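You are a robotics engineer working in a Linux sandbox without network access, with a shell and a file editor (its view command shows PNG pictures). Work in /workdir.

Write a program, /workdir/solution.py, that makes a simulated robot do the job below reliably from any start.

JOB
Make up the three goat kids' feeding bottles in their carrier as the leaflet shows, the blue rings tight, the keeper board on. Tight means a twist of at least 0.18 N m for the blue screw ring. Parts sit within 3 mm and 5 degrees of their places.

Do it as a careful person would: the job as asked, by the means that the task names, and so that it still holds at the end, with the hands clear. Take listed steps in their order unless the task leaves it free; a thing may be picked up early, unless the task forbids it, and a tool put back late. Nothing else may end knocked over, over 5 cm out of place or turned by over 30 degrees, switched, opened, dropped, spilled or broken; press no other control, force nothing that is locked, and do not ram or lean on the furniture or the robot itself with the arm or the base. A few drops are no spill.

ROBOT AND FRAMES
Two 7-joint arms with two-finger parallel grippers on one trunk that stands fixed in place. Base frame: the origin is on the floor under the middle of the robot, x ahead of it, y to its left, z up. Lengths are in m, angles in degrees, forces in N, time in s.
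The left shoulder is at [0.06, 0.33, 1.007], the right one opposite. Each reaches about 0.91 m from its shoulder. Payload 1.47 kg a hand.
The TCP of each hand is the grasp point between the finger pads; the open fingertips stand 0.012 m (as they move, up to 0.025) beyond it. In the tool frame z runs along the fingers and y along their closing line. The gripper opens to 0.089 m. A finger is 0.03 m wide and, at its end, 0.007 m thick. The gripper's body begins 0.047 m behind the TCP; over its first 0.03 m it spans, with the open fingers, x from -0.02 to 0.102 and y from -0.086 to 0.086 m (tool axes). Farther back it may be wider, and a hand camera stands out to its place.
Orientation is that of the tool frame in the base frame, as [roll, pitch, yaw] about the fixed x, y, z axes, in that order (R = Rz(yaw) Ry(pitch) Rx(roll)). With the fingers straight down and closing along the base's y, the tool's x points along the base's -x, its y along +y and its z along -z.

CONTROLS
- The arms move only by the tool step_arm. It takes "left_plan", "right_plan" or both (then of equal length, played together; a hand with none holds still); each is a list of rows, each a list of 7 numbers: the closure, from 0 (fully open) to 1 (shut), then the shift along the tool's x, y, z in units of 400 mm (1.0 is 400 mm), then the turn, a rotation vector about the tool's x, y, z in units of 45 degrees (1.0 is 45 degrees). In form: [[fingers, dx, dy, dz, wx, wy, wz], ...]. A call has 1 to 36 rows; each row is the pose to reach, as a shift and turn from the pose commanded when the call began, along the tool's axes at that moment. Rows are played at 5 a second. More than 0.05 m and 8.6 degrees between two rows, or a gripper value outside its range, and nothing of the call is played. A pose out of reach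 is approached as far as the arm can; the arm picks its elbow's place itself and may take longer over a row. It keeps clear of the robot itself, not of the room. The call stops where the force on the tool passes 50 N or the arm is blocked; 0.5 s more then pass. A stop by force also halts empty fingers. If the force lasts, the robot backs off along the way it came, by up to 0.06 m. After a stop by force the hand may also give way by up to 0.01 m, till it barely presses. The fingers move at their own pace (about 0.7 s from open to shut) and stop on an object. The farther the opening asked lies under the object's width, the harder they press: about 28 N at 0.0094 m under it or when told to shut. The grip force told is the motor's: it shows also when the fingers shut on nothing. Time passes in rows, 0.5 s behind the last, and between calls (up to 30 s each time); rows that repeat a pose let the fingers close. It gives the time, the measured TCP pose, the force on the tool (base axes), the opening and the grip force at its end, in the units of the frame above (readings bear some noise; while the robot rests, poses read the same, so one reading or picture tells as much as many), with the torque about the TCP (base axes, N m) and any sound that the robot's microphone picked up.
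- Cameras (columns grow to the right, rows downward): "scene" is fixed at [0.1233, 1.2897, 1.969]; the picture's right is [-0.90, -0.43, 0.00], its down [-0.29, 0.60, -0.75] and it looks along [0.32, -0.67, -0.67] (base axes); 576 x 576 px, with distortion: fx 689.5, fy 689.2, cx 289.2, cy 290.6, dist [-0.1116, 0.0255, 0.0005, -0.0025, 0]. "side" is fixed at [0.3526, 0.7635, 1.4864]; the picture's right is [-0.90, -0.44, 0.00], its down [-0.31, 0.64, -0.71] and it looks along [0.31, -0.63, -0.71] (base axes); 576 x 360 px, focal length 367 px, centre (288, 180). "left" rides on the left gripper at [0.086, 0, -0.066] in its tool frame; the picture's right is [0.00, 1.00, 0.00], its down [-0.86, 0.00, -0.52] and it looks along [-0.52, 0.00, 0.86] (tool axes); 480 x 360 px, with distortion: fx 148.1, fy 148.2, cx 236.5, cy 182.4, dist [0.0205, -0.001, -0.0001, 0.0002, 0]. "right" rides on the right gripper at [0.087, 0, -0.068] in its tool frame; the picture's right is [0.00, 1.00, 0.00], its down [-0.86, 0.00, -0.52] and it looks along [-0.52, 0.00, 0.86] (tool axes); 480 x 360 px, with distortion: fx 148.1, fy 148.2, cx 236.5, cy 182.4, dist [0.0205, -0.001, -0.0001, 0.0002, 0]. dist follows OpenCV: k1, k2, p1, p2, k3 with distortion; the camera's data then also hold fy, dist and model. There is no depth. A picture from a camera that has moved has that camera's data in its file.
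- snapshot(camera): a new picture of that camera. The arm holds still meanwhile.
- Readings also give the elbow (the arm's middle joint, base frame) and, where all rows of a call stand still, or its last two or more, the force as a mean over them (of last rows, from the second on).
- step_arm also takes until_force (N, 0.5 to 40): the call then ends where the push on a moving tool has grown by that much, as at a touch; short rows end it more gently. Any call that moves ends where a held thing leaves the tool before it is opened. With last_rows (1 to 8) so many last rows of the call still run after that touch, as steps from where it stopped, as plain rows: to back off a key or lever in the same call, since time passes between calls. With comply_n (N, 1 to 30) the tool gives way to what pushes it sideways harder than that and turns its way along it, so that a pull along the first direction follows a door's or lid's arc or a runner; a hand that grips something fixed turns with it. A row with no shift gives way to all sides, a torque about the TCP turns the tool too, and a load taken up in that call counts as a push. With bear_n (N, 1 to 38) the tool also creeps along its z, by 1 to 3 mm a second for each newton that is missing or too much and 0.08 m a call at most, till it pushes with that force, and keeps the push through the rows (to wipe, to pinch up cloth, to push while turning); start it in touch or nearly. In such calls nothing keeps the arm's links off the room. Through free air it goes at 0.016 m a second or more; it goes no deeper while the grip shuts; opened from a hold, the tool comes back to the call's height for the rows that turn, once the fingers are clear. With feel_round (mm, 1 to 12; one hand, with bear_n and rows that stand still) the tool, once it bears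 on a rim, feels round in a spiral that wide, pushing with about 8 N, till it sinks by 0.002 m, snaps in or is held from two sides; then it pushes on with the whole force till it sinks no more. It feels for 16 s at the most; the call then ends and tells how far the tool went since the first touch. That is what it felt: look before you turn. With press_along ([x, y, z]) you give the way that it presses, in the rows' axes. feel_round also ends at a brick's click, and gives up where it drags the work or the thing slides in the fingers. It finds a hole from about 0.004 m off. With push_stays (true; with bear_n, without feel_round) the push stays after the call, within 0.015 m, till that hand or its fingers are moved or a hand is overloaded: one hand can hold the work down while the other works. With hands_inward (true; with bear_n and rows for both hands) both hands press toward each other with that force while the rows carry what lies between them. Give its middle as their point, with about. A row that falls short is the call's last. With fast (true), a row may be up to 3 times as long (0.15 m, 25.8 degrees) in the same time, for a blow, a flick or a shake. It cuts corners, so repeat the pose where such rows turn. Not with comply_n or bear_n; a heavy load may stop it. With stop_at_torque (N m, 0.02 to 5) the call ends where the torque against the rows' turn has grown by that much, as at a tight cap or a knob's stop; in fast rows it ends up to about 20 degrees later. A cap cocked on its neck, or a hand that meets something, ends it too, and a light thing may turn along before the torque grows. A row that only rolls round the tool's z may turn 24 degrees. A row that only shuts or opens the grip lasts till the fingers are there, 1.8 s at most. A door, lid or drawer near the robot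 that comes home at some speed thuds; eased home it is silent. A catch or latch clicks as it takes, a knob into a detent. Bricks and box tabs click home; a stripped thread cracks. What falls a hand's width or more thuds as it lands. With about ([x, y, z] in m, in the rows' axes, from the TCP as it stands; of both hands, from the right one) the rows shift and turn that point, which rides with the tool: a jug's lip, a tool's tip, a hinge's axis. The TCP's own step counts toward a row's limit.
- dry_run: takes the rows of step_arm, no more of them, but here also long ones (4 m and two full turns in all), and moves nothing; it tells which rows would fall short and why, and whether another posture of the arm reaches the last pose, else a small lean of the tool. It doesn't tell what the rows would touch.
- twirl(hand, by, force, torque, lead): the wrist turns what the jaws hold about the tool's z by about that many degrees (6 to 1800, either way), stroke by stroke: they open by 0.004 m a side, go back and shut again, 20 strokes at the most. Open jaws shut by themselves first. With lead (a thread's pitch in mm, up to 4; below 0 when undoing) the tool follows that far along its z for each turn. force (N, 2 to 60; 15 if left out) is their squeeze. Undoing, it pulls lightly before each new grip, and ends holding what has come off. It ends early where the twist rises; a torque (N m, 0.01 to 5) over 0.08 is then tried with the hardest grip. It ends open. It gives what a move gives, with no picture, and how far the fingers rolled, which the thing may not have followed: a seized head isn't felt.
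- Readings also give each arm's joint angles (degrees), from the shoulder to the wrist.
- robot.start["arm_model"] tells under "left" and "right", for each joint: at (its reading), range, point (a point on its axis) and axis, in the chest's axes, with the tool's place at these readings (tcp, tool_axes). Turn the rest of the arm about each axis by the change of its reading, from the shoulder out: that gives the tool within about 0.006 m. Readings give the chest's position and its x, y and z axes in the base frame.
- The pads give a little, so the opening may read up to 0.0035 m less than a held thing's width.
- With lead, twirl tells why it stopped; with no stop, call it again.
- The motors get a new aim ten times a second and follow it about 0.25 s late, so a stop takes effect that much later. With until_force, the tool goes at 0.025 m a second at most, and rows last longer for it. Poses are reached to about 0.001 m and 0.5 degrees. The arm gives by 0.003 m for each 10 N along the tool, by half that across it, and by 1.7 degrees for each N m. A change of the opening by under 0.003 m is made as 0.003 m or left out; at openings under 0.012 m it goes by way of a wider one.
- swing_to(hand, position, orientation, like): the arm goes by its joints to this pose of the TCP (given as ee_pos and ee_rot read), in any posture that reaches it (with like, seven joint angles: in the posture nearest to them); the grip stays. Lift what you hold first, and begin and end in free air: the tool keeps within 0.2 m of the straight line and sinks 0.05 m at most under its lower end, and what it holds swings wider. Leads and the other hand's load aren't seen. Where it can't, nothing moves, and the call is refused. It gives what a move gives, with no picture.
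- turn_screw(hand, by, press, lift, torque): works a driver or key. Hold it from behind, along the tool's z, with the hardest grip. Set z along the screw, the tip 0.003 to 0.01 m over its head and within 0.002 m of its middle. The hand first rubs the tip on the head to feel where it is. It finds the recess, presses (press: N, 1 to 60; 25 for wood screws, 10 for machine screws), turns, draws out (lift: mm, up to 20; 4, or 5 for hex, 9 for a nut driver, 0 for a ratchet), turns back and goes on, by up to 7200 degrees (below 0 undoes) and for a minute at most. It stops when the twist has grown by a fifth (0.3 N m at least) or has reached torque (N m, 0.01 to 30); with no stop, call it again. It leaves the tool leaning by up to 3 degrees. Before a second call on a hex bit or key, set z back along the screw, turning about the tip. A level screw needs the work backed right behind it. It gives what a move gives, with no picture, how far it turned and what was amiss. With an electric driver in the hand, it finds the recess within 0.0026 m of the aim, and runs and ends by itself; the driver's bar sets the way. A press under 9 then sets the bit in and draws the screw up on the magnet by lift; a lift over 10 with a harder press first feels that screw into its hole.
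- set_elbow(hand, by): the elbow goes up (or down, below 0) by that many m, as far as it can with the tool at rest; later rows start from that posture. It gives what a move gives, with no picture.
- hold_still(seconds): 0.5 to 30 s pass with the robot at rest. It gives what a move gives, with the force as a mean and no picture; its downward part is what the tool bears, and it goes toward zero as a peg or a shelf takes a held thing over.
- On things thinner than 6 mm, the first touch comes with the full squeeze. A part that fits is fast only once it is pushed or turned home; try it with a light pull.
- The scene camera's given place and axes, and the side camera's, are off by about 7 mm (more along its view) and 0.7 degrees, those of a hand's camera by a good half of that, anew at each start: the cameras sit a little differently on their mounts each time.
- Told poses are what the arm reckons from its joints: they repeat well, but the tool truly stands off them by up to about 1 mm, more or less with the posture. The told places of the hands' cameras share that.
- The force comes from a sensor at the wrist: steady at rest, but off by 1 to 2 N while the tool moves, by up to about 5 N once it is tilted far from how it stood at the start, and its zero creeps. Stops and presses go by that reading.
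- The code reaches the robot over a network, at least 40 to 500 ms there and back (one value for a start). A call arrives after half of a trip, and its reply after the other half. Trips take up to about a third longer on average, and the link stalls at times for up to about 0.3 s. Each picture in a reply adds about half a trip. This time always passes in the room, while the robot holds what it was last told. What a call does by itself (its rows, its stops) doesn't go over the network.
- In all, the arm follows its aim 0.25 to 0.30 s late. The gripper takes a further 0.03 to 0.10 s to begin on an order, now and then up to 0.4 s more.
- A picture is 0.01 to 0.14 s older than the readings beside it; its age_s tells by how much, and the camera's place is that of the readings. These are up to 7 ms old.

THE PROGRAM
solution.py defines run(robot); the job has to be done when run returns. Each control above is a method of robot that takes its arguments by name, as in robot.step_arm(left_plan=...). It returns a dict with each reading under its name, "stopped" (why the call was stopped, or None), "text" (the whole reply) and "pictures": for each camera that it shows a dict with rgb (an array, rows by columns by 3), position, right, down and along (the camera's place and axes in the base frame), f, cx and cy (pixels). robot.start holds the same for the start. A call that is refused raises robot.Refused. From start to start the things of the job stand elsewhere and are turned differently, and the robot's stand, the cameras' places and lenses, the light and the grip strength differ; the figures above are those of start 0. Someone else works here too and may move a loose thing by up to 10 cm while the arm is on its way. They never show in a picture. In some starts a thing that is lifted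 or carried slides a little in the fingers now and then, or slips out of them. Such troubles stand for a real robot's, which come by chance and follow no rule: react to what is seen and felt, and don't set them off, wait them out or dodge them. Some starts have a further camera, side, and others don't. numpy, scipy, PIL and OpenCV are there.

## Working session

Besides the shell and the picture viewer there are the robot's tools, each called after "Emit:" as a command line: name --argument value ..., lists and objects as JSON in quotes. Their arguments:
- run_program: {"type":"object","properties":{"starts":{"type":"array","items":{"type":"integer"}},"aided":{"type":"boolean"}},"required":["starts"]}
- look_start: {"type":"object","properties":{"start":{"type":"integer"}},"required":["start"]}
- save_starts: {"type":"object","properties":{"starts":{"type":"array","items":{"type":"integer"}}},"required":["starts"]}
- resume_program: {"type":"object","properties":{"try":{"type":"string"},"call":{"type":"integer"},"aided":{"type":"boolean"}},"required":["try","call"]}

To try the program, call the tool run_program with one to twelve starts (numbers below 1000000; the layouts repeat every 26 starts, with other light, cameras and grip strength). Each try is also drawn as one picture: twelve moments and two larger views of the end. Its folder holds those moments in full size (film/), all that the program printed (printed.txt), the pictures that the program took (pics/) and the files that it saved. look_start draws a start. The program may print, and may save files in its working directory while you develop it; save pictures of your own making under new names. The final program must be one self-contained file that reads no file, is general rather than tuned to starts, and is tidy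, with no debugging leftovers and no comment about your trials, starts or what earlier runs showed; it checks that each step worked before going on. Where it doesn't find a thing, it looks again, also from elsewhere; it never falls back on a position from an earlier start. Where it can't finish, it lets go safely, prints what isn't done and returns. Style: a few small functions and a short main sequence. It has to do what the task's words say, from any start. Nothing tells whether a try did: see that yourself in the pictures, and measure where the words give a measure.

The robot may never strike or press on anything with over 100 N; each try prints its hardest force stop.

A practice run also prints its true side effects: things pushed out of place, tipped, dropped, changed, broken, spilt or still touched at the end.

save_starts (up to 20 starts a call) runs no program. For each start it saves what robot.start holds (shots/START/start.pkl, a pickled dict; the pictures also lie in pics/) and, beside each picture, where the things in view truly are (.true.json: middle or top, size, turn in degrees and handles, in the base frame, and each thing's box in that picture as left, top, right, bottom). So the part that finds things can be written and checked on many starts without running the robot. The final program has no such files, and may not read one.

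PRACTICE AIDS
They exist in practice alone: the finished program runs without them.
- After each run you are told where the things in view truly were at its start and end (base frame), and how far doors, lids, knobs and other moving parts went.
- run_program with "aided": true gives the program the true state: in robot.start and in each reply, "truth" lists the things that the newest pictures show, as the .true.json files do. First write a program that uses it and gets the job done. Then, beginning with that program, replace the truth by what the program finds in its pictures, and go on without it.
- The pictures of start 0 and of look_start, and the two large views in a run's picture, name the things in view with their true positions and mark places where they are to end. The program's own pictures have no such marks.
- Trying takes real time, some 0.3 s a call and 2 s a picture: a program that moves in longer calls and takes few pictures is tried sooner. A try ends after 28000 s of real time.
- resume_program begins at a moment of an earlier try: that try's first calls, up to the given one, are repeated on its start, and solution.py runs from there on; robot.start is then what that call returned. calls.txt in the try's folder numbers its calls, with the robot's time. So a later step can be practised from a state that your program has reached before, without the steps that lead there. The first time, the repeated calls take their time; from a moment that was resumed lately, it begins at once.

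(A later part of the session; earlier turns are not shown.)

```bash
cd /workdir; sed -n 420,800p solution.py
```

```text
        trials = [measure(fallen, nearest(views, guess), known, freedom=LYING) for fallen in fallen_poses(guess)]
        found += [t for t in trials if not t.upright or t.p[2] > TABLE + 0.008]
        found += [measure(guess, nearest(views, guess), known)] if kind in SMALL else []
    if thing.p[2] > TABLE + 0.01:
        found += [measure(askew, nearest(views, thing), known, freedom=ASKEW) for askew in askew_poses(thing)]
    enough = 50 if kind in SMALL else 170
    return max((t for t in found if t.support > FAIR and t.seen > enough and is_new(t, known)), default=None,
               key=lambda t: t.support + 0.1 * any(abs(t.tilt - rest) < 8 for rest in RESTS.get(kind, ())))


def locate(thing, views, others):
    """Update the thing's pose: near its place if it shows well there, else wherever it shows best."""
    best = measure(thing, views, others, freedom=LYING if thing.fallen else STANDING)
    if thing.upright and (best.support < GOOD or np.linalg.norm(best.p - thing.p) > 0.004):
        best = max([best, *find(thing.kind, views, others, load=thing.load)], key=lambda t: t.support)
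    if best.support > FAIR:
        thing.p, thing.R = best.p, best.R
    return best.support > FAIR


def follow(thing, views, others):
    """Update the pose of a thing at the side of the pictures, only if they show plainly that it was moved."""
    here = measure(thing, views, others, reaches=(4, 2))
    if here.seen > 30 and here.support < 0.4:
        for found in find(thing.kind, views, others, load=thing.load):
            if found.support > GOOD and found.seen > 30:
                thing.p, thing.R = found.p, found.R


# ---------------------------------------------------------------- arms

class Trouble(Exception):
    """A step did not work."""


def pose(heading, lean):
    """Tool axes: the fingers lean from straight down toward the heading, the camera on the far side."""
    return turn_about(UP, heading) @ turn_about(np.array([0, 1, 0]), -lean) @ np.diag([1.0, -1.0, -1.0])


def ahead(heading):
    return turn_about(UP, heading)[:, 0]


class Arm:
    def __init__(self, robot, side):
        self.robot, self.side, self.sign = robot, side, 1 if side == 'left' else -1
        self.shoulder = np.array([0.06, 0.33 * self.sign, 1.007])
        self.mount, self.closure, self.width, self.held = np.zeros(6), 0.0, 0.0, None
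        self.read(robot.start)

    def read(self, reply):
        self.p, self.force, self.moment = (
            np.array(reply[f'{self.side}_{name}']) for name in ('ee_pos', 'wrist_force', 'moment'))
        self.R = Rotation.from_euler('xyz', reply[f'{self.side}_ee_rot'], degrees=True).as_matrix()
        self.opening, self.stopped = reply[f'{self.side}_opening'], reply.get('stopped')
        if self.held:
            self.held.p, self.held.R = self.p + self.R @ self.held_p, self.R @ self.held_R

    def call(self, control, **arguments):
        try:
            self.read(getattr(self.robot, control)(**arguments))
        except self.robot.Refused as refusal:
            raise Trouble(f'the {self.side} arm refused a move: {refusal}') from None

    @property
    def heading(self):
        return heading_of(self.R)

    @property
    def lean(self):
        return np.degrees(np.arcsin(self.R[2, 0]))

    @property
    def gripping(self):
        return 0.6 * self.width < self.opening < self.width + 0.004

    def hold(self, thing):
        self.held, self.held_p, self.held_R = thing, self.R.T @ (thing.p - self.p), self.R.T @ thing.R

    def bearing(self, p):
        return np.degrees(np.arctan2(*(p - self.shoulder)[1::-1]))

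    def spare_reach(self, p, R):
        wrist = p - 0.247 * R[:, 2] - self.shoulder
        along = wrist @ R[:, 2]
        return 0.649 - np.hypot(along, np.linalg.norm(wrist - along * R[:, 2]) - 0.076)

    def within_reach(self, p, R):
        while self.spare_reach(p, R) < 0.003:
            p = p - 0.001 * ahead(self.bearing(p))
        return p

    def play(self, way, step=0.04, turn=8.0, **options):
        """Go through the poses in turn. Returns why the arm stopped early, if it did."""
        poses, p0, R0 = [], self.p, self.R
        for p, R in way:
            spin = Rotation.from_matrix(R @ R0.T).as_rotvec(degrees=True)
            count = int(max(np.linalg.norm(p - p0) / step, np.linalg.norm(spin) / turn) + 0.999) or 1
            poses += [(p0 + (p - p0) * s, turn_about(spin, s) @ R0) for s in np.arange(1, count + 1) / count]
            p0, R0 = p, R
        for first in range(0, len(poses), 36):
            rows = [[self.closure, *self.R.T @ (self.within_reach(p, R) - self.p) / 0.4,
                     *Rotation.from_matrix(self.R.T @ R).as_rotvec(degrees=True) / 45]
                    for p, R in poses[first:first + 36]]
            self.call('step_arm', **{f'{self.side}_plan': np.array(rows).tolist()}, **options)
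            if self.stopped:
                break
        return self.stopped

    def move(self, *way, **options):
        """Move through free air."""
        if self.play([*way, way[-1]], **options):
            raise Trouble(f'the {self.side} arm stopped: {self.stopped}')
        if np.linalg.norm(self.within_reach(*way[-1]) - self.p) > 0.008:
            raise Trouble(f'the {self.side} arm fell short')

    def settle(self, p, R):
        for _ in range(3):
            if np.linalg.norm(self.within_reach(p, R) - self.p) > 0.0005:
                self.move((p, R), step=0.02)

    def rise(self, by):
        self.move((self.p + UP * by, self.R))

    def jaws(self, width):
        self.closure = float(np.clip(1 - width / 0.089, 0, 1))
        self.call('step_arm', **{f'{self.side}_plan': [[self.closure, 0, 0, 0, 0, 0, 0]]})

    def grip(self, width):
        """Shut the jaws. Returns whether they stopped on something of this width."""
        self.width = width
        self.jaws(0)
        return self.gripping

    def rest(self):
        self.call('hold_still', seconds=0.5)

    def swing(self, p, R):
        """Go to a pose with the elbow up and the wrist untwisted."""
        angles = Rotation.from_matrix(R).as_euler('xyz', degrees=True)
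        self.call('swing_to', hand=self.side, position=p.tolist(), orientation=angles.tolist(),
                  like=[0, 10, 0, 90, 0, 60, 0])

    def look(self):
        picture = self.robot.snapshot(camera=self.side)['pictures'][self.side]
        return View(picture, self.mount, self.p, self.R, self.opening)


# ---------------------------------------------------------------- grasps

# Per kind: height of the lowest fingertip corner over the foot, and the width that the jaws close on.
GRIPS = {'bottle': (.102, .0352), 'valve': (.0115, .014), 'teat': (.024, .0115), 'ring': (.009, .0435),
         'board': (.0015, .059)}
# Parts that have fallen over are taken by their widest section, which is this far from their foot.
WAISTS = {'bottle': .067, 'valve': .009, 'teat': .002, 'ring': .011}
JAW_GAP, HOVER, LEANS = 0.014, 0.045, range(-30, 61, 5)


def surface(stack):
    """Points about 7 mm apart on the sides of a piece."""
    runs = [np.concatenate([[0], np.cumsum(np.linalg.norm(np.roll(o, -1, 0) - o, axis=1))]) for o in stack]
    shares = np.linspace(0, 1, int(runs[0][-1] / 0.007) + 2)
    rims = [np.column_stack([np.interp(shares * run[-1], run, np.append(c, c[0])) for c in outline.T])
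            for run, outline in zip(runs, stack)]
    walls = [np.linspace(a, b, int((b[0, 2] - a[0, 2]) / 0.007) + 2).reshape(-1, 3) for a, b in zip(rims, rims[1:])]
    return np.vstack(rims + walls)


PINS = [[disc(.0045, .1164, x), disc(.0045, .135, x)] for x in POSTS]
SURFACES = {kind: np.vstack([surface(s) for s in stacks + PINS * (kind == 'carrier')])
            for kind, stacks in SOLIDS.items()}


def obstacles(things, near):
    points = np.vstack([t.at(SURFACES[t.kind]) for t in things])
    return points[np.linalg.norm((points - near)[:, :2], axis=1) < 0.28]


def clearance(points, p, R, opening):
    """The least distance from the points to the hand, which is taken as a few boxes."""
    inner, tip = opening / 2, fingertip(opening)
    boxes = np.array([(-.015, inner, tip - .007, .015, inner + .007, tip),
                      (-.015, inner, tip - .04, .015, inner + .013, tip - .007),
                      (-.018, inner, -.047, .018, inner + .025, tip - .036),
                      (-.015, 0, -.09, .015, .054 + .38 * opening, -.032 - .3 * opening),
                      (-.027, 0, -.09, .027, .052, -.047),
                      (.03, 0, -.11, .104, .018, -.052),
                      (-.06, 0, -.3, .05, .05, -.075)])
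    local = (points - p) @ R
    local[:, 1] = abs(local[:, 1])
    gaps = np.maximum(np.maximum(boxes[:, None, :3] - local, local - boxes[:, None, 3:]), 0)
    return np.sqrt((gaps ** 2).sum(-1).min(initial=1))


def grip_width(thing):
    return np.ptp(thing.corners @ ahead(thing.pointing + 90)) if thing.fallen else GRIPS[thing.kind][1]


def grip_point(thing, R):
    """Where the TCP has to be to grip the thing."""
    if thing.fallen:
        corner, up = thing.at((0, 0, WAISTS[thing.kind])), UP
        corner[2] = max(TABLE + 0.002, corner[2] - 0.011)
    else:
        corner, up = thing.at((0, 0, GRIPS[thing.kind][0])), thing.R[:, 2]
    slope = up @ R[:, 0]
    tip = corner + up * 0.015 * abs(slope) + np.copysign(0.005, slope) * np.cross(up, R[:, 1])
    return tip - R[:, 2] * fingertip(grip_width(thing))


def awkwardness(arm, thing, heading, lean, points, gap=JAW_GAP):
    """A cost for gripping the thing in this way: infinite out of reach, over 100 for a collision."""
    R = pose(heading, lean)
    p = grip_point(thing, R)
    twist, spare = abs(heading - arm.bearing(thing.p)), arm.spare_reach(p + UP * HOVER, R)
    if twist > 100 or spare < 0.004:
        return np.inf
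    room = clearance(points, p, R, grip_width(thing) + gap)
    return (100 * (room < 0.002) + 20 * max(0, 1 - room / 0.012) ** 2 + 10 * max(0, 1 - spare / 0.03) ** 2
            + (twist / 40) ** 2 + abs(lean - 10) / 5)


def best_tipping(held_R):
    """The least tilt to which the hand can bring a part that it holds with these axes, and the lean for it."""
    return min((np.degrees(np.arccos(np.clip((pose(0, lean) @ held_R)[2, 2], -1, 1))), lean) for lean in LEANS)


# ---------------------------------------------------------------- the job

COUNTS = {'carrier': 1, 'board': 1, 'ring': 3, 'valve': 3, 'teat': 3, 'leaflet': 1, 'bottle': 3}
# Poses for looking over the table: x, y, z, heading, lean.
LOOKOUTS = {'left': [(.66, .17, .95, -15, 5), (.62, .20, .95, -75, 25), (.62, .16, .95, 0, 40),
                     (.62, .22, .95, 55, 20), (.62, .42, .98, 0, 30)],
            'right': [(.64, -.20, .92, 20, 45), (.64, -.12, .92, 70, 15), (.62, -.16, .92, -30, 25),
                      (.55, -.30, .98, 10, 30)]}
# Per kind: the height over its seat at which it is lined up, and how far short of the seat it may touch.
# A squeezed teat stops on the valve's stem and sinks home when let go; a ring stops on the thread.
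LANDINGS = {'bottle': (.045, .015), 'valve': (.016, .006), 'teat': (.021, .02), 'ring': (.028, .0125),
            'board': (.03, .01)}
CENTRED_ON = {'valve': ['bottle'], 'teat': ['valve'], 'ring': ['bottle', 'teat']}
HANDY_LEANS = {'left': range(13, 33), 'right': range(13, 48)}
THREAD_PITCH, THREAD_LENGTH, TIGHT = 0.003, 0.006, 0.26


class Job:
    def __init__(self, robot):
        self.left, self.right = self.arms = Arm(robot, 'left'), Arm(robot, 'right')
        self.loose = []

    def others(self, thing):
        return [part for t in self.loose if t is not thing for part in (t, *t.riders)]

    def of_kind(self, *kinds):
        return [t for t in self.loose if t.kind in kinds]

    @property
    def carrier(self):
        return self.of_kind('carrier')[0]

    def to_come(self):
        """The bottles as they will stand in the carrier."""
        return [self.carrier.seated(kind, x) for x in POCKETS for kind in ('bottle', 'teat', 'ring')]

    # ------------------------------------------------------------ looking

    def tour(self, arm, shift=0.0):
        self.give_way(arm)
        views = []
        for x, y, z, heading, lean in LOOKOUTS[arm.side]:
            self.travel(arm, np.array([x + shift, y, max(z, self.headroom(arm) - 0.01)]), pose(heading, lean))
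            views.append(arm.look())
        return views

    def survey(self):
        """Find everything, and find how each hand camera sits on its bracket."""
        for arm in self.arms:
            arm.swing(*self.home(arm))
        tours = [self.tour(self.right), self.tour(self.left)]
        views = tours[0] + tours[1]
        marks = [t for kind in ('carrier', 'board', 'ring', 'valve', 'teat')
                 for t in candidates(kind, views, [], COUNTS[kind])]
        for tour in tours:
            fit(marks, tour, mount=True, reaches=(10, 8, 6, 4, 3, 2, 2, 2))
        for shift in (0.04, -0.05, None):
            for kind, count in COUNTS.items():
                self.loose += find(kind, views, self.loose, count - len(self.of_kind(kind)))
            missing = [k for k, count in COUNTS.items() if k != 'leaflet' and len(self.of_kind(k)) < count]
            if not missing:
                return
            if shift:
                views = self.tour(self.right, shift) + self.tour(self.left, shift)
        raise Trouble('these were not found: ' + ', '.join(missing))

    def refresh(self, view, target=None):
        """Measure the target anew, and follow other things that were moved. Returns whether the target shows."""
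        seen = target is not None and locate(target, [view], self.others(target))
        for thing in self.loose:
            if thing not in (target, self.left.held, self.right.held) and thing.kind != 'leaflet':
                follow(thing, [view], self.others(thing))
        return seen

    def search(self, thing):
        """Look all over the table for a thing that is not where it was, and may have fallen over."""
        for shift in (0, -0.07, 0.05):
            views = [view for arm in self.arms if not arm.held for view in self.tour(arm, shift)]
            found = find_lost(thing, views, self.others(thing))
            if found:
                thing.p, thing.R = found.p, found.R
                return
        raise Trouble(f'a {thing.kind} is lost')

    def inspect(self, kind, x, view, **options):
        """Measure the part that should be at this place in the carrier."""
        others = [self.carrier.seated(k, at) for k, at in self.carrier.load if at != x or SEATS[k] > SEATS[kind]]
        others += [t for t in self.loose if t.kind != kind]
        return measure(self.carrier.seated(kind, x), [view], others, **options)

    # ------------------------------------------------------------ moving about

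    def home(self, arm):
        return np.array([0.5, 0.42 * arm.sign, 1.0]), pose(0, arm.lean if arm.held else 25)

    def park(self, arm):
        """Take the arm aside, and undo the drift of its posture."""
        if np.linalg.norm(arm.p - self.home(arm)[0]) > 0.03:
            self.travel(arm, *self.home(arm))
            if not arm.held:
                arm.swing(*self.home(arm))

    def give_way(self, arm):
        """Take the other arm out of this one's way."""
        self.park(self.right if arm is self.left else self.left)

    def headroom(self, arm):
        """The height of the TCP at which the hand and its load pass over everything."""
        tops = [t.at(SURFACES[t.kind])[:, 2].max() for t in self.others(arm.held) if t.kind != 'leaflet']
        return max([TABLE + 0.135, *tops]) + 0.02 + max(0.03, np.linalg.norm(arm.held_p) if arm.held else 0)

    def travel(self, arm, p, R):
        """Go up, across and down again; a short way is gone directly."""
        if np.linalg.norm((p - arm.p)[:2]) < 0.015 and abs(heading_of(R @ arm.R.T)) < 8:
            return arm.move((p, R))
        z = self.headroom(arm)
        start, end = (q + UP * max(0, z - q[2]) for q in (arm.p, p))
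        arm.move((start, arm.R), (end, R), *[(end, R)] * int(p[2] < z - 0.02), (p, R))

    # ------------------------------------------------------------ taking

    def best_grip(self, arm, thing, more=()):
        """The cost of the easiest way to take a thing, and its heading and lean."""
        points = obstacles(self.others(thing) + list(more), thing.p)
        headings, leans = arm.bearing(thing.p) + np.arange(-100, 101, 10), LEANS
        if thing.kind == 'board':
            headings, leans = [(thing.yaw + 180) % 180 - 180], (10, 15)
        elif not thing.upright and thing.tilt < 165:
            headings = thing.pointing + np.array([-180, 0, 180])
        costs = [(awkwardness(arm, thing, *way, points), way) for way in product(headings, leans)]
        return min((cost + self.later_cost(arm, thing, *way) if cost < 100 else cost, way) for cost, way in costs)

    def later_cost(self, arm, thing, heading, lean):
        """The grip has to let a tilted part be tipped up, and a square one be lined up with the carrier."""
        if not thing.upright:
            tilt, last_lean = best_tipping(pose(heading, lean).T @ thing.R)
            return tilt / 3 + (0 if thing.fallen else abs(last_lean - 15) / 3)
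        if thing.kind != 'board' and (lean not in HANDY_LEANS[arm.side] or abs(heading - arm.bearing(thing.p)) > 75):
            return 55
        if thing.kind not in ('bottle', 'board'):
            return 0
        seat = self.carrier.seated(*next(step for step in STEPS[len(self.carrier.load):] if step[0] == thing.kind))
        return min(50, awkwardness(self.left, seat, heading + seat.yaw - thing.yaw, lean,
                                   obstacles(self.others(thing), seat.p), 0.006))

    def choose_arm(self, thing):
        cost = self.best_grip(self.left, thing)[0]
        if thing.kind in ('bottle', 'board') or cost < 14 or cost <= self.best_grip(self.right, thing)[0]:
            return self.left
        return self.right

    def try_to_take(self, arm, thing, R):
        """One go at gripping a thing. Returns False if it was not where it was expected."""
```

```bash
cd /workdir; sed -n 800,1131p solution.py
```

```text
        """One go at gripping a thing. Returns False if it was not where it was expected."""
        width = grip_width(thing)
        self.give_way(arm)
        arm.closure = 1 - (width + JAW_GAP) / 0.089
        self.travel(arm, grip_point(thing, R) + UP * HOVER, R)
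        for allowed in (0.01, 0.003):
            expected = grip_point(thing, R)
            if not self.refresh(arm.look(), thing):
                arm.rise(HOVER)
                if not self.refresh(arm.look(), thing):
                    self.search(thing)
                return False
            p = grip_point(thing, R)
            room = clearance(obstacles(self.others(thing), p), p, R, arm.opening)
            if np.linalg.norm(p - expected) > allowed or room < 0.001:
                return False
            if arm.p[2] > p[2] + 0.01:
                arm.move((p + UP * 0.025, R))
                if arm.play([(p, R)], until_force=6):
                    arm.rise(HOVER)
                    return False
        arm.settle(p, R)
        if not arm.grip(width):
            arm.jaws(width + JAW_GAP)
            arm.rise(HOVER)
            return False
        arm.hold(thing)
        arm.held_p[1] = 0
        if thing.kind == 'board':
            arm.held_R = arm.R.T @ turn_about(UP, arm.heading)
        arm.rise(0.02)
        return True

    def take(self, thing):
        """Pick a thing up, upright, with the arm that suits it, and return that arm."""
        for go in range(10):
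            arm = self.choose_arm(thing)
            cost, way = self.best_grip(arm, thing)
            if cost > 100 or go == 6:
                self.make_room(thing)
            elif self.try_to_take(arm, thing, pose(*way)):
                if thing.upright:
                    return arm
                self.set_down(arm)
                self.search(thing)
        raise Trouble(f'a {thing.kind} could not be gripped')

    def make_room(self, thing):
        """Draw the board away from the carrier; for any other part, move its nearest neighbour."""
        if thing.kind == 'board':
            return self.draw_off(thing)
        for other in sorted(self.of_kind(*SMALL), key=lambda t: np.linalg.norm(t.p - thing.p)):
            if 0 < np.linalg.norm(other.p - thing.p) < 0.1 and self.best_grip(self.choose_arm(other), other)[0] < 100:
                return self.set_down(self.take(other))
        raise Trouble(f'there is no room to grip a {thing.kind}')

    def draw_off(self, board):
        """Slide the board sideways, with the shut fingers in its middle hole."""
        arm, R = self.left, pose((board.yaw + 180) % 180 - 180, 10)
        offset, away = UP * 0.006 - R[:, 2] * fingertip(0), R[:, 1] * np.sign(R[:, 1] @ (board.p - self.carrier.p))
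        self.give_way(arm)
        arm.closure = 1.0
        self.travel(arm, board.p + offset + UP * HOVER, R)
        expected = board.p
        if not self.refresh(arm.look(), board):
            return self.search(board)
        if np.linalg.norm(board.p - expected) < 0.005 and not arm.play([(board.p + offset, R)], until_force=6):
            arm.play([(board.p + offset + away * 0.035, R)], until_force=10)
            board.p = board.p + away * 0.022
        arm.rise(HOVER)

    def fetch(self, kind):
        """Get a thing of this kind into the left hand: first one that sits badly, else the easiest."""
        thing = min(self.of_kind(kind), key=lambda t: (not self.carrier.bears(t), self.best_grip(self.left, t)[0]))
        for _ in range(3):
            arm = self.take(thing)
            if arm is self.left and (kind == 'board' or round(arm.lean) in HANDY_LEANS['left']):
                return thing
            self.set_down(arm)
        raise Trouble(f'a {kind} could not be passed to the left hand')

    def check_grip(self, arm, view):
        """See how the held thing sits in the fingers now."""
        thing = arm.held
        if not arm.gripping:
            raise Trouble(f'a {thing.kind} slipped out of the fingers')
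        seen = measure(thing, [view], [], freedom=IN_HAND, reaches=(8, 6, 4, 3, 2, 2))
        if seen.support > FAIR:
            thing.p, thing.R = seen.p, seen.R
            arm.hold(thing)

    # ------------------------------------------------------------ putting down

    def lower(self, arm, foot, R, gap):
        """Lower the held thing onto its place. Returns how far short of it the thing came to rest."""
        p = foot - R @ arm.held_p
        if not arm.play([(p + UP * gap, R)], until_force=6):
            arm.settle(p + UP * gap, R)
            arm.play([(p - UP * 0.006, R)], step=0.002, until_force=7 if arm.held.kind in ('bottle', 'board') else 4)
        return arm.held.p[2] - foot[2]

    def let_go(self, arm, thing, z):
        """Leave the thing standing at this height."""
        arm.held, thing.p, thing.R = None, np.array([*thing.p[:2], z]), turn_about(UP, thing.yaw)
        arm.jaws(arm.width + 0.007)
        arm.rise(HOVER)

    def free_spot(self, arm, lean):
        """A clear place on the table for the held thing, from which the left arm can take it."""
        thing, spots = arm.held, []
        points = np.vstack([t.at(SURFACES[t.kind]) for t in self.others(thing) + self.to_come()])
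        tree, rim = cKDTree(points[:, :2]), (SOLIDS[thing.kind][0][0] @ thing.R.T)[:, :2]
        later = [(self.left, 20)] if thing.upright else [(arm, LEANS[0]), (arm, LEANS[-1])]
        for x, y in product(np.arange(0.56, 0.8, 0.02), np.arange(-0.32, 0.6, 0.02)):
            spot, room = Thing(thing.kind, (x, y, TABLE)), tree.query(np.vstack([rim, rim / 2]) + (x, y))[0].min()
            if room > 0.015:
                near = points[np.linalg.norm(points - spot.p, axis=1) < 0.28]
                costs = [min(150, awkwardness(a, spot, self.putting_heading(a, spot.p), way, near))
                         for a, way in [(arm, lean), *later]]
                spots.append((costs[0] + np.mean(costs[1:]) + 0.1 / min(room, 0.06) + 0.3 / (x - TABLE_EDGE)
                              + np.linalg.norm(spot.p - thing.p), x, y))
        if not spots or min(spots)[0] > 100:
            raise Trouble(f'there is no free place for a {thing.kind}')
        return np.array([*min(spots)[1:], TABLE])

    def putting_heading(self, arm, foot):
        square = arm.held and arm.held.kind not in SMALL and not arm.held.fallen
        return arm.heading if square else arm.bearing(foot)

    def set_down(self, arm):
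        """Stand the held thing on a free place on the table, as nearly upright as the hand can lean."""
        thing = arm.held
        lean, allowed = (arm.lean, 0.012) if thing.upright else (best_tipping(arm.held_R)[1], 0.04)
        self.give_way(arm)
        foot = self.free_spot(arm, lean)
        for _ in range(3):
            R = pose(self.putting_heading(arm, foot), lean)
            self.travel(arm, foot - R @ arm.held_p + UP * 0.07, R)
            view = arm.look()
            self.check_grip(arm, view)
            self.refresh(view)
            planned, foot = foot, self.free_spot(arm, lean)
            if np.allclose(planned, foot) and (self.lower(arm, foot, R, allowed) < allowed or not arm.gripping):
                return self.let_go(arm, thing, TABLE)
        raise Trouble(f'a {thing.kind} could not be put down')

    def clear_carrier(self):
        """Move away the parts that could not be reached once the bottles stand in the carrier."""
        for thing in self.of_kind(*SMALL):
            now, later = (min(self.best_grip(a, thing, more)[0] for a in self.arms) for more in ((), self.to_come()))
            if later > max(27, now + 5):
                self.set_down(self.take(thing))

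    # ------------------------------------------------------------ seating

    def seat_pose(self, thing, foot):
        """The tool's axes for seating the held thing upright."""
        arm = self.left
        upright = turn_about(UP, self.carrier.yaw) @ arm.held_R.T
        if thing.kind in ('bottle', 'board'):
            return upright
        lean, points = np.degrees(np.arcsin(upright[2, 0])), obstacles(self.others(thing), foot)
        points = points[np.linalg.norm((points - foot)[:, :2], axis=1) > 0.033]
        heading = min(arm.bearing(foot) + np.arange(-40, 41, 10),
                      key=lambda h: awkwardness(arm, Thing(thing.kind, foot), h, lean, points, 0.007))
        return turn_about(UP, heading - heading_of(upright)) @ upright

    def aim(self, thing, x):
        """Measure the seat from just in front of it, with the held thing in the same picture."""
        arm = self.left
        for _ in range(4):
            expected = self.carrier.seated(thing.kind, x).p
            R = self.seat_pose(thing, expected)
            back = 0.1 * ahead(heading_of(R) + 90) if thing.kind == 'board' else 0.045 * ahead(heading_of(R))
            self.give_way(arm)
            self.travel(arm, np.array([*(expected - R @ arm.held_p)[:2], self.headroom(arm)]) - back, R)
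            view = arm.look()
            self.check_grip(arm, view)
            if not self.refresh(view, self.carrier):
                self.search(self.carrier)
                continue
            foot = self.carrier.seated(thing.kind, x).p
            below = [self.inspect(kind, x, view) for kind in CENTRED_ON.get(thing.kind, [])]
            shown = [part.p[:2] for part in below if part.support > FAIR]
            if shown:
                foot[:2] = np.mean(shown, 0)
            if np.linalg.norm(foot - expected) < 0.006 and (shown or not below):
                return foot
        raise Trouble(f'the place for a {thing.kind} could not be seen')

    def put_on(self, thing, x):
        """Lower the held thing until it is on its seat or has slipped onto it, and return the seat."""
        arm, (gap, allowed) = self.left, LANDINGS[thing.kind]
        for _ in range(3):
            foot = self.aim(thing, x)
            R = self.seat_pose(thing, foot)
            arm.move((np.array([*(foot - R @ arm.held_p)[:2], arm.p[2]]), R))
            if any(-0.005 < self.lower(arm, foot, R, gap) < allowed or not arm.gripping for _ in range(2)):
                return foot
        raise Trouble(f'a {thing.kind} does not go home')

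    def is_home(self, part, x):
        offset, sunk = part.p - self.carrier.seated(part.kind, x).p, 0.008 if part.kind == 'teat' else 0.005
        return part.upright and np.hypot(*offset[:2]) < 0.004 and abs(offset[2]) < sunk

    def sits(self, thing, x):
        """Look whether a part that was let go is in its place: from above, and if in doubt from all round."""
        view = self.left.look()
        part = self.inspect(thing.kind, x, view, freedom=ON_SEAT)
        if part.support > FAIR and self.is_home(part, x) and (part.kind != 'valve' or shows_bore(view, part)):
            return True
        self.search(thing)
        return self.is_home(thing, x)

    # ------------------------------------------------------------ screwing

    def turn_ring(self, foot, heading, lean, sink=0.0, step=8.0, **options):
        """Turn the hand about the ring's axis. Returns why it stopped early, if it did."""
        arm = self.left
        offset = arm.R.T @ (foot - arm.p)
        shares = np.linspace(0, 1, int(abs(heading - arm.heading) / step) + 2)[1:]
        axes = [pose(arm.heading + (heading - arm.heading) * s, lean) for s in shares]
        return arm.play([(foot - UP * sink * s - R @ offset, R) for s, R in zip(shares, axes)],
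                        turn=step + 0.5, **options)

    def twist(self, foot):
        arm = self.left
        arm.rest()
        return (arm.moment + np.cross(arm.p - foot, arm.force))[2]

    def regrip_ring(self, foot, heading):
        """Take the ring anew at this heading. Returns the twist that the open hand reads."""
        arm, R = self.left, pose(heading, 20)
        arm.jaws(0.051)
        self.turn_ring(foot, heading, 20, step=20, fast=True)
        arm.settle(grip_point(Thing('ring', foot), R), R)
        slack = self.twist(foot)
        if not arm.grip(GRIPS['ring'][1]) or arm.opening < 0.04:
            raise Trouble('a ring is not on its bottle')
        return slack

    def is_tight(self, foot, slack):
        """Turn on in small steps, until the ring holds the twist at rest."""
        for _ in range(6):
            if self.twist(foot) - slack > TIGHT:
                return True
            self.turn_ring(foot, self.left.heading - 2, 20)
        return self.twist(foot) - slack > TIGHT

    def screw(self, seat):
        """Screw the held ring down, stroke by stroke. One that binds in its first turn is undone again."""
        arm, turned, tight = self.left, 0.0, False
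        span = [h for h in arm.bearing(seat) + np.arange(-60, 71, 5)
                if arm.spare_reach(grip_point(Thing('ring', seat), pose(h, 20)), pose(h, 20)) > 0.013]
        if len(span) < 5:
            raise Trouble('a ring is too far away to be turned')
        self.turn_ring(seat, arm.heading - 30, arm.lean, 0.001)
        while not tight:
            if turned > 1500:
                raise Trouble('a ring does not come tight')
            foot = seat + UP * max(0.002, THREAD_LENGTH - THREAD_PITCH * turned / 360)
            slack = self.regrip_ring(foot, span[-1])
            tight = self.turn_ring(foot, span[0], 20, 0.0015, stop_at_torque=0.17) and self.is_tight(foot, slack)
            turned += span[-1] - arm.heading
        if turned < 360:
            for _ in np.arange(0, turned + 150, span[-1] - span[0]):
                self.regrip_ring(foot, span[0])
                self.turn_ring(foot, span[-1], 20, -0.001)
            raise Trouble('a ring binds on its thread')

    # ------------------------------------------------------------ steps

    def fit_part(self, kind, x):
        if kind == 'bottle':
            self.clear_carrier()
        thing = self.fetch(kind)
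        seat = self.put_on(thing, x)
        self.left.held = None
        try:
            if kind == 'ring':
                self.screw(seat)
        finally:
            self.let_go(self.left, thing, seat[2] + THREAD_LENGTH * (kind == 'ring'))
        if kind != 'ring' and not self.sits(thing, x):
            raise Trouble(f'a {kind} did not stay in its place')
        self.loose.remove(thing)
        self.carrier.load.append((kind, x))

    def empty_hands(self):
        """Put down what is still held, and look for what has slipped out."""
        for arm in self.arms:
            thing = arm.held
            if thing and arm.gripping:
                self.set_down(arm)
            elif thing:
                self.let_go(arm, thing, TABLE)
                self.search(thing)

    def do_step(self, kind, x):
        for tries_left in range(4, -1, -1):
            try:
                self.empty_hands()
                return self.fit_part(kind, x)
            except Trouble:
                if not tries_left:
                    raise

    def withdraw(self):
        """Put down what is still held, if need be on what is right below it, and take the hands away."""
        with suppress(Trouble):
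            self.empty_hands()
        for arm in self.arms:
            with suppress(Trouble):
                if arm.held:
                    self.lower(arm, np.array([*arm.held.p[:2], TABLE]), arm.R, 0.01)
                    self.let_go(arm, arm.held, TABLE)
                self.park(arm)


STEPS = [(kind, x) for kind in ('bottle', 'valve', 'teat', 'ring') for x in POCKETS[::-1]] + [('board', 0.0)]


def run(robot):
    job, steps = Job(robot), list(STEPS)
    try:
        job.survey()
        while steps:
            job.do_step(*steps[0])
            steps.pop(0)
    except Exception as trouble:
        print(f'Stopped: {trouble}. Not fitted:', ', '.join(kind for kind, _ in steps))
    job.withdraw()
```

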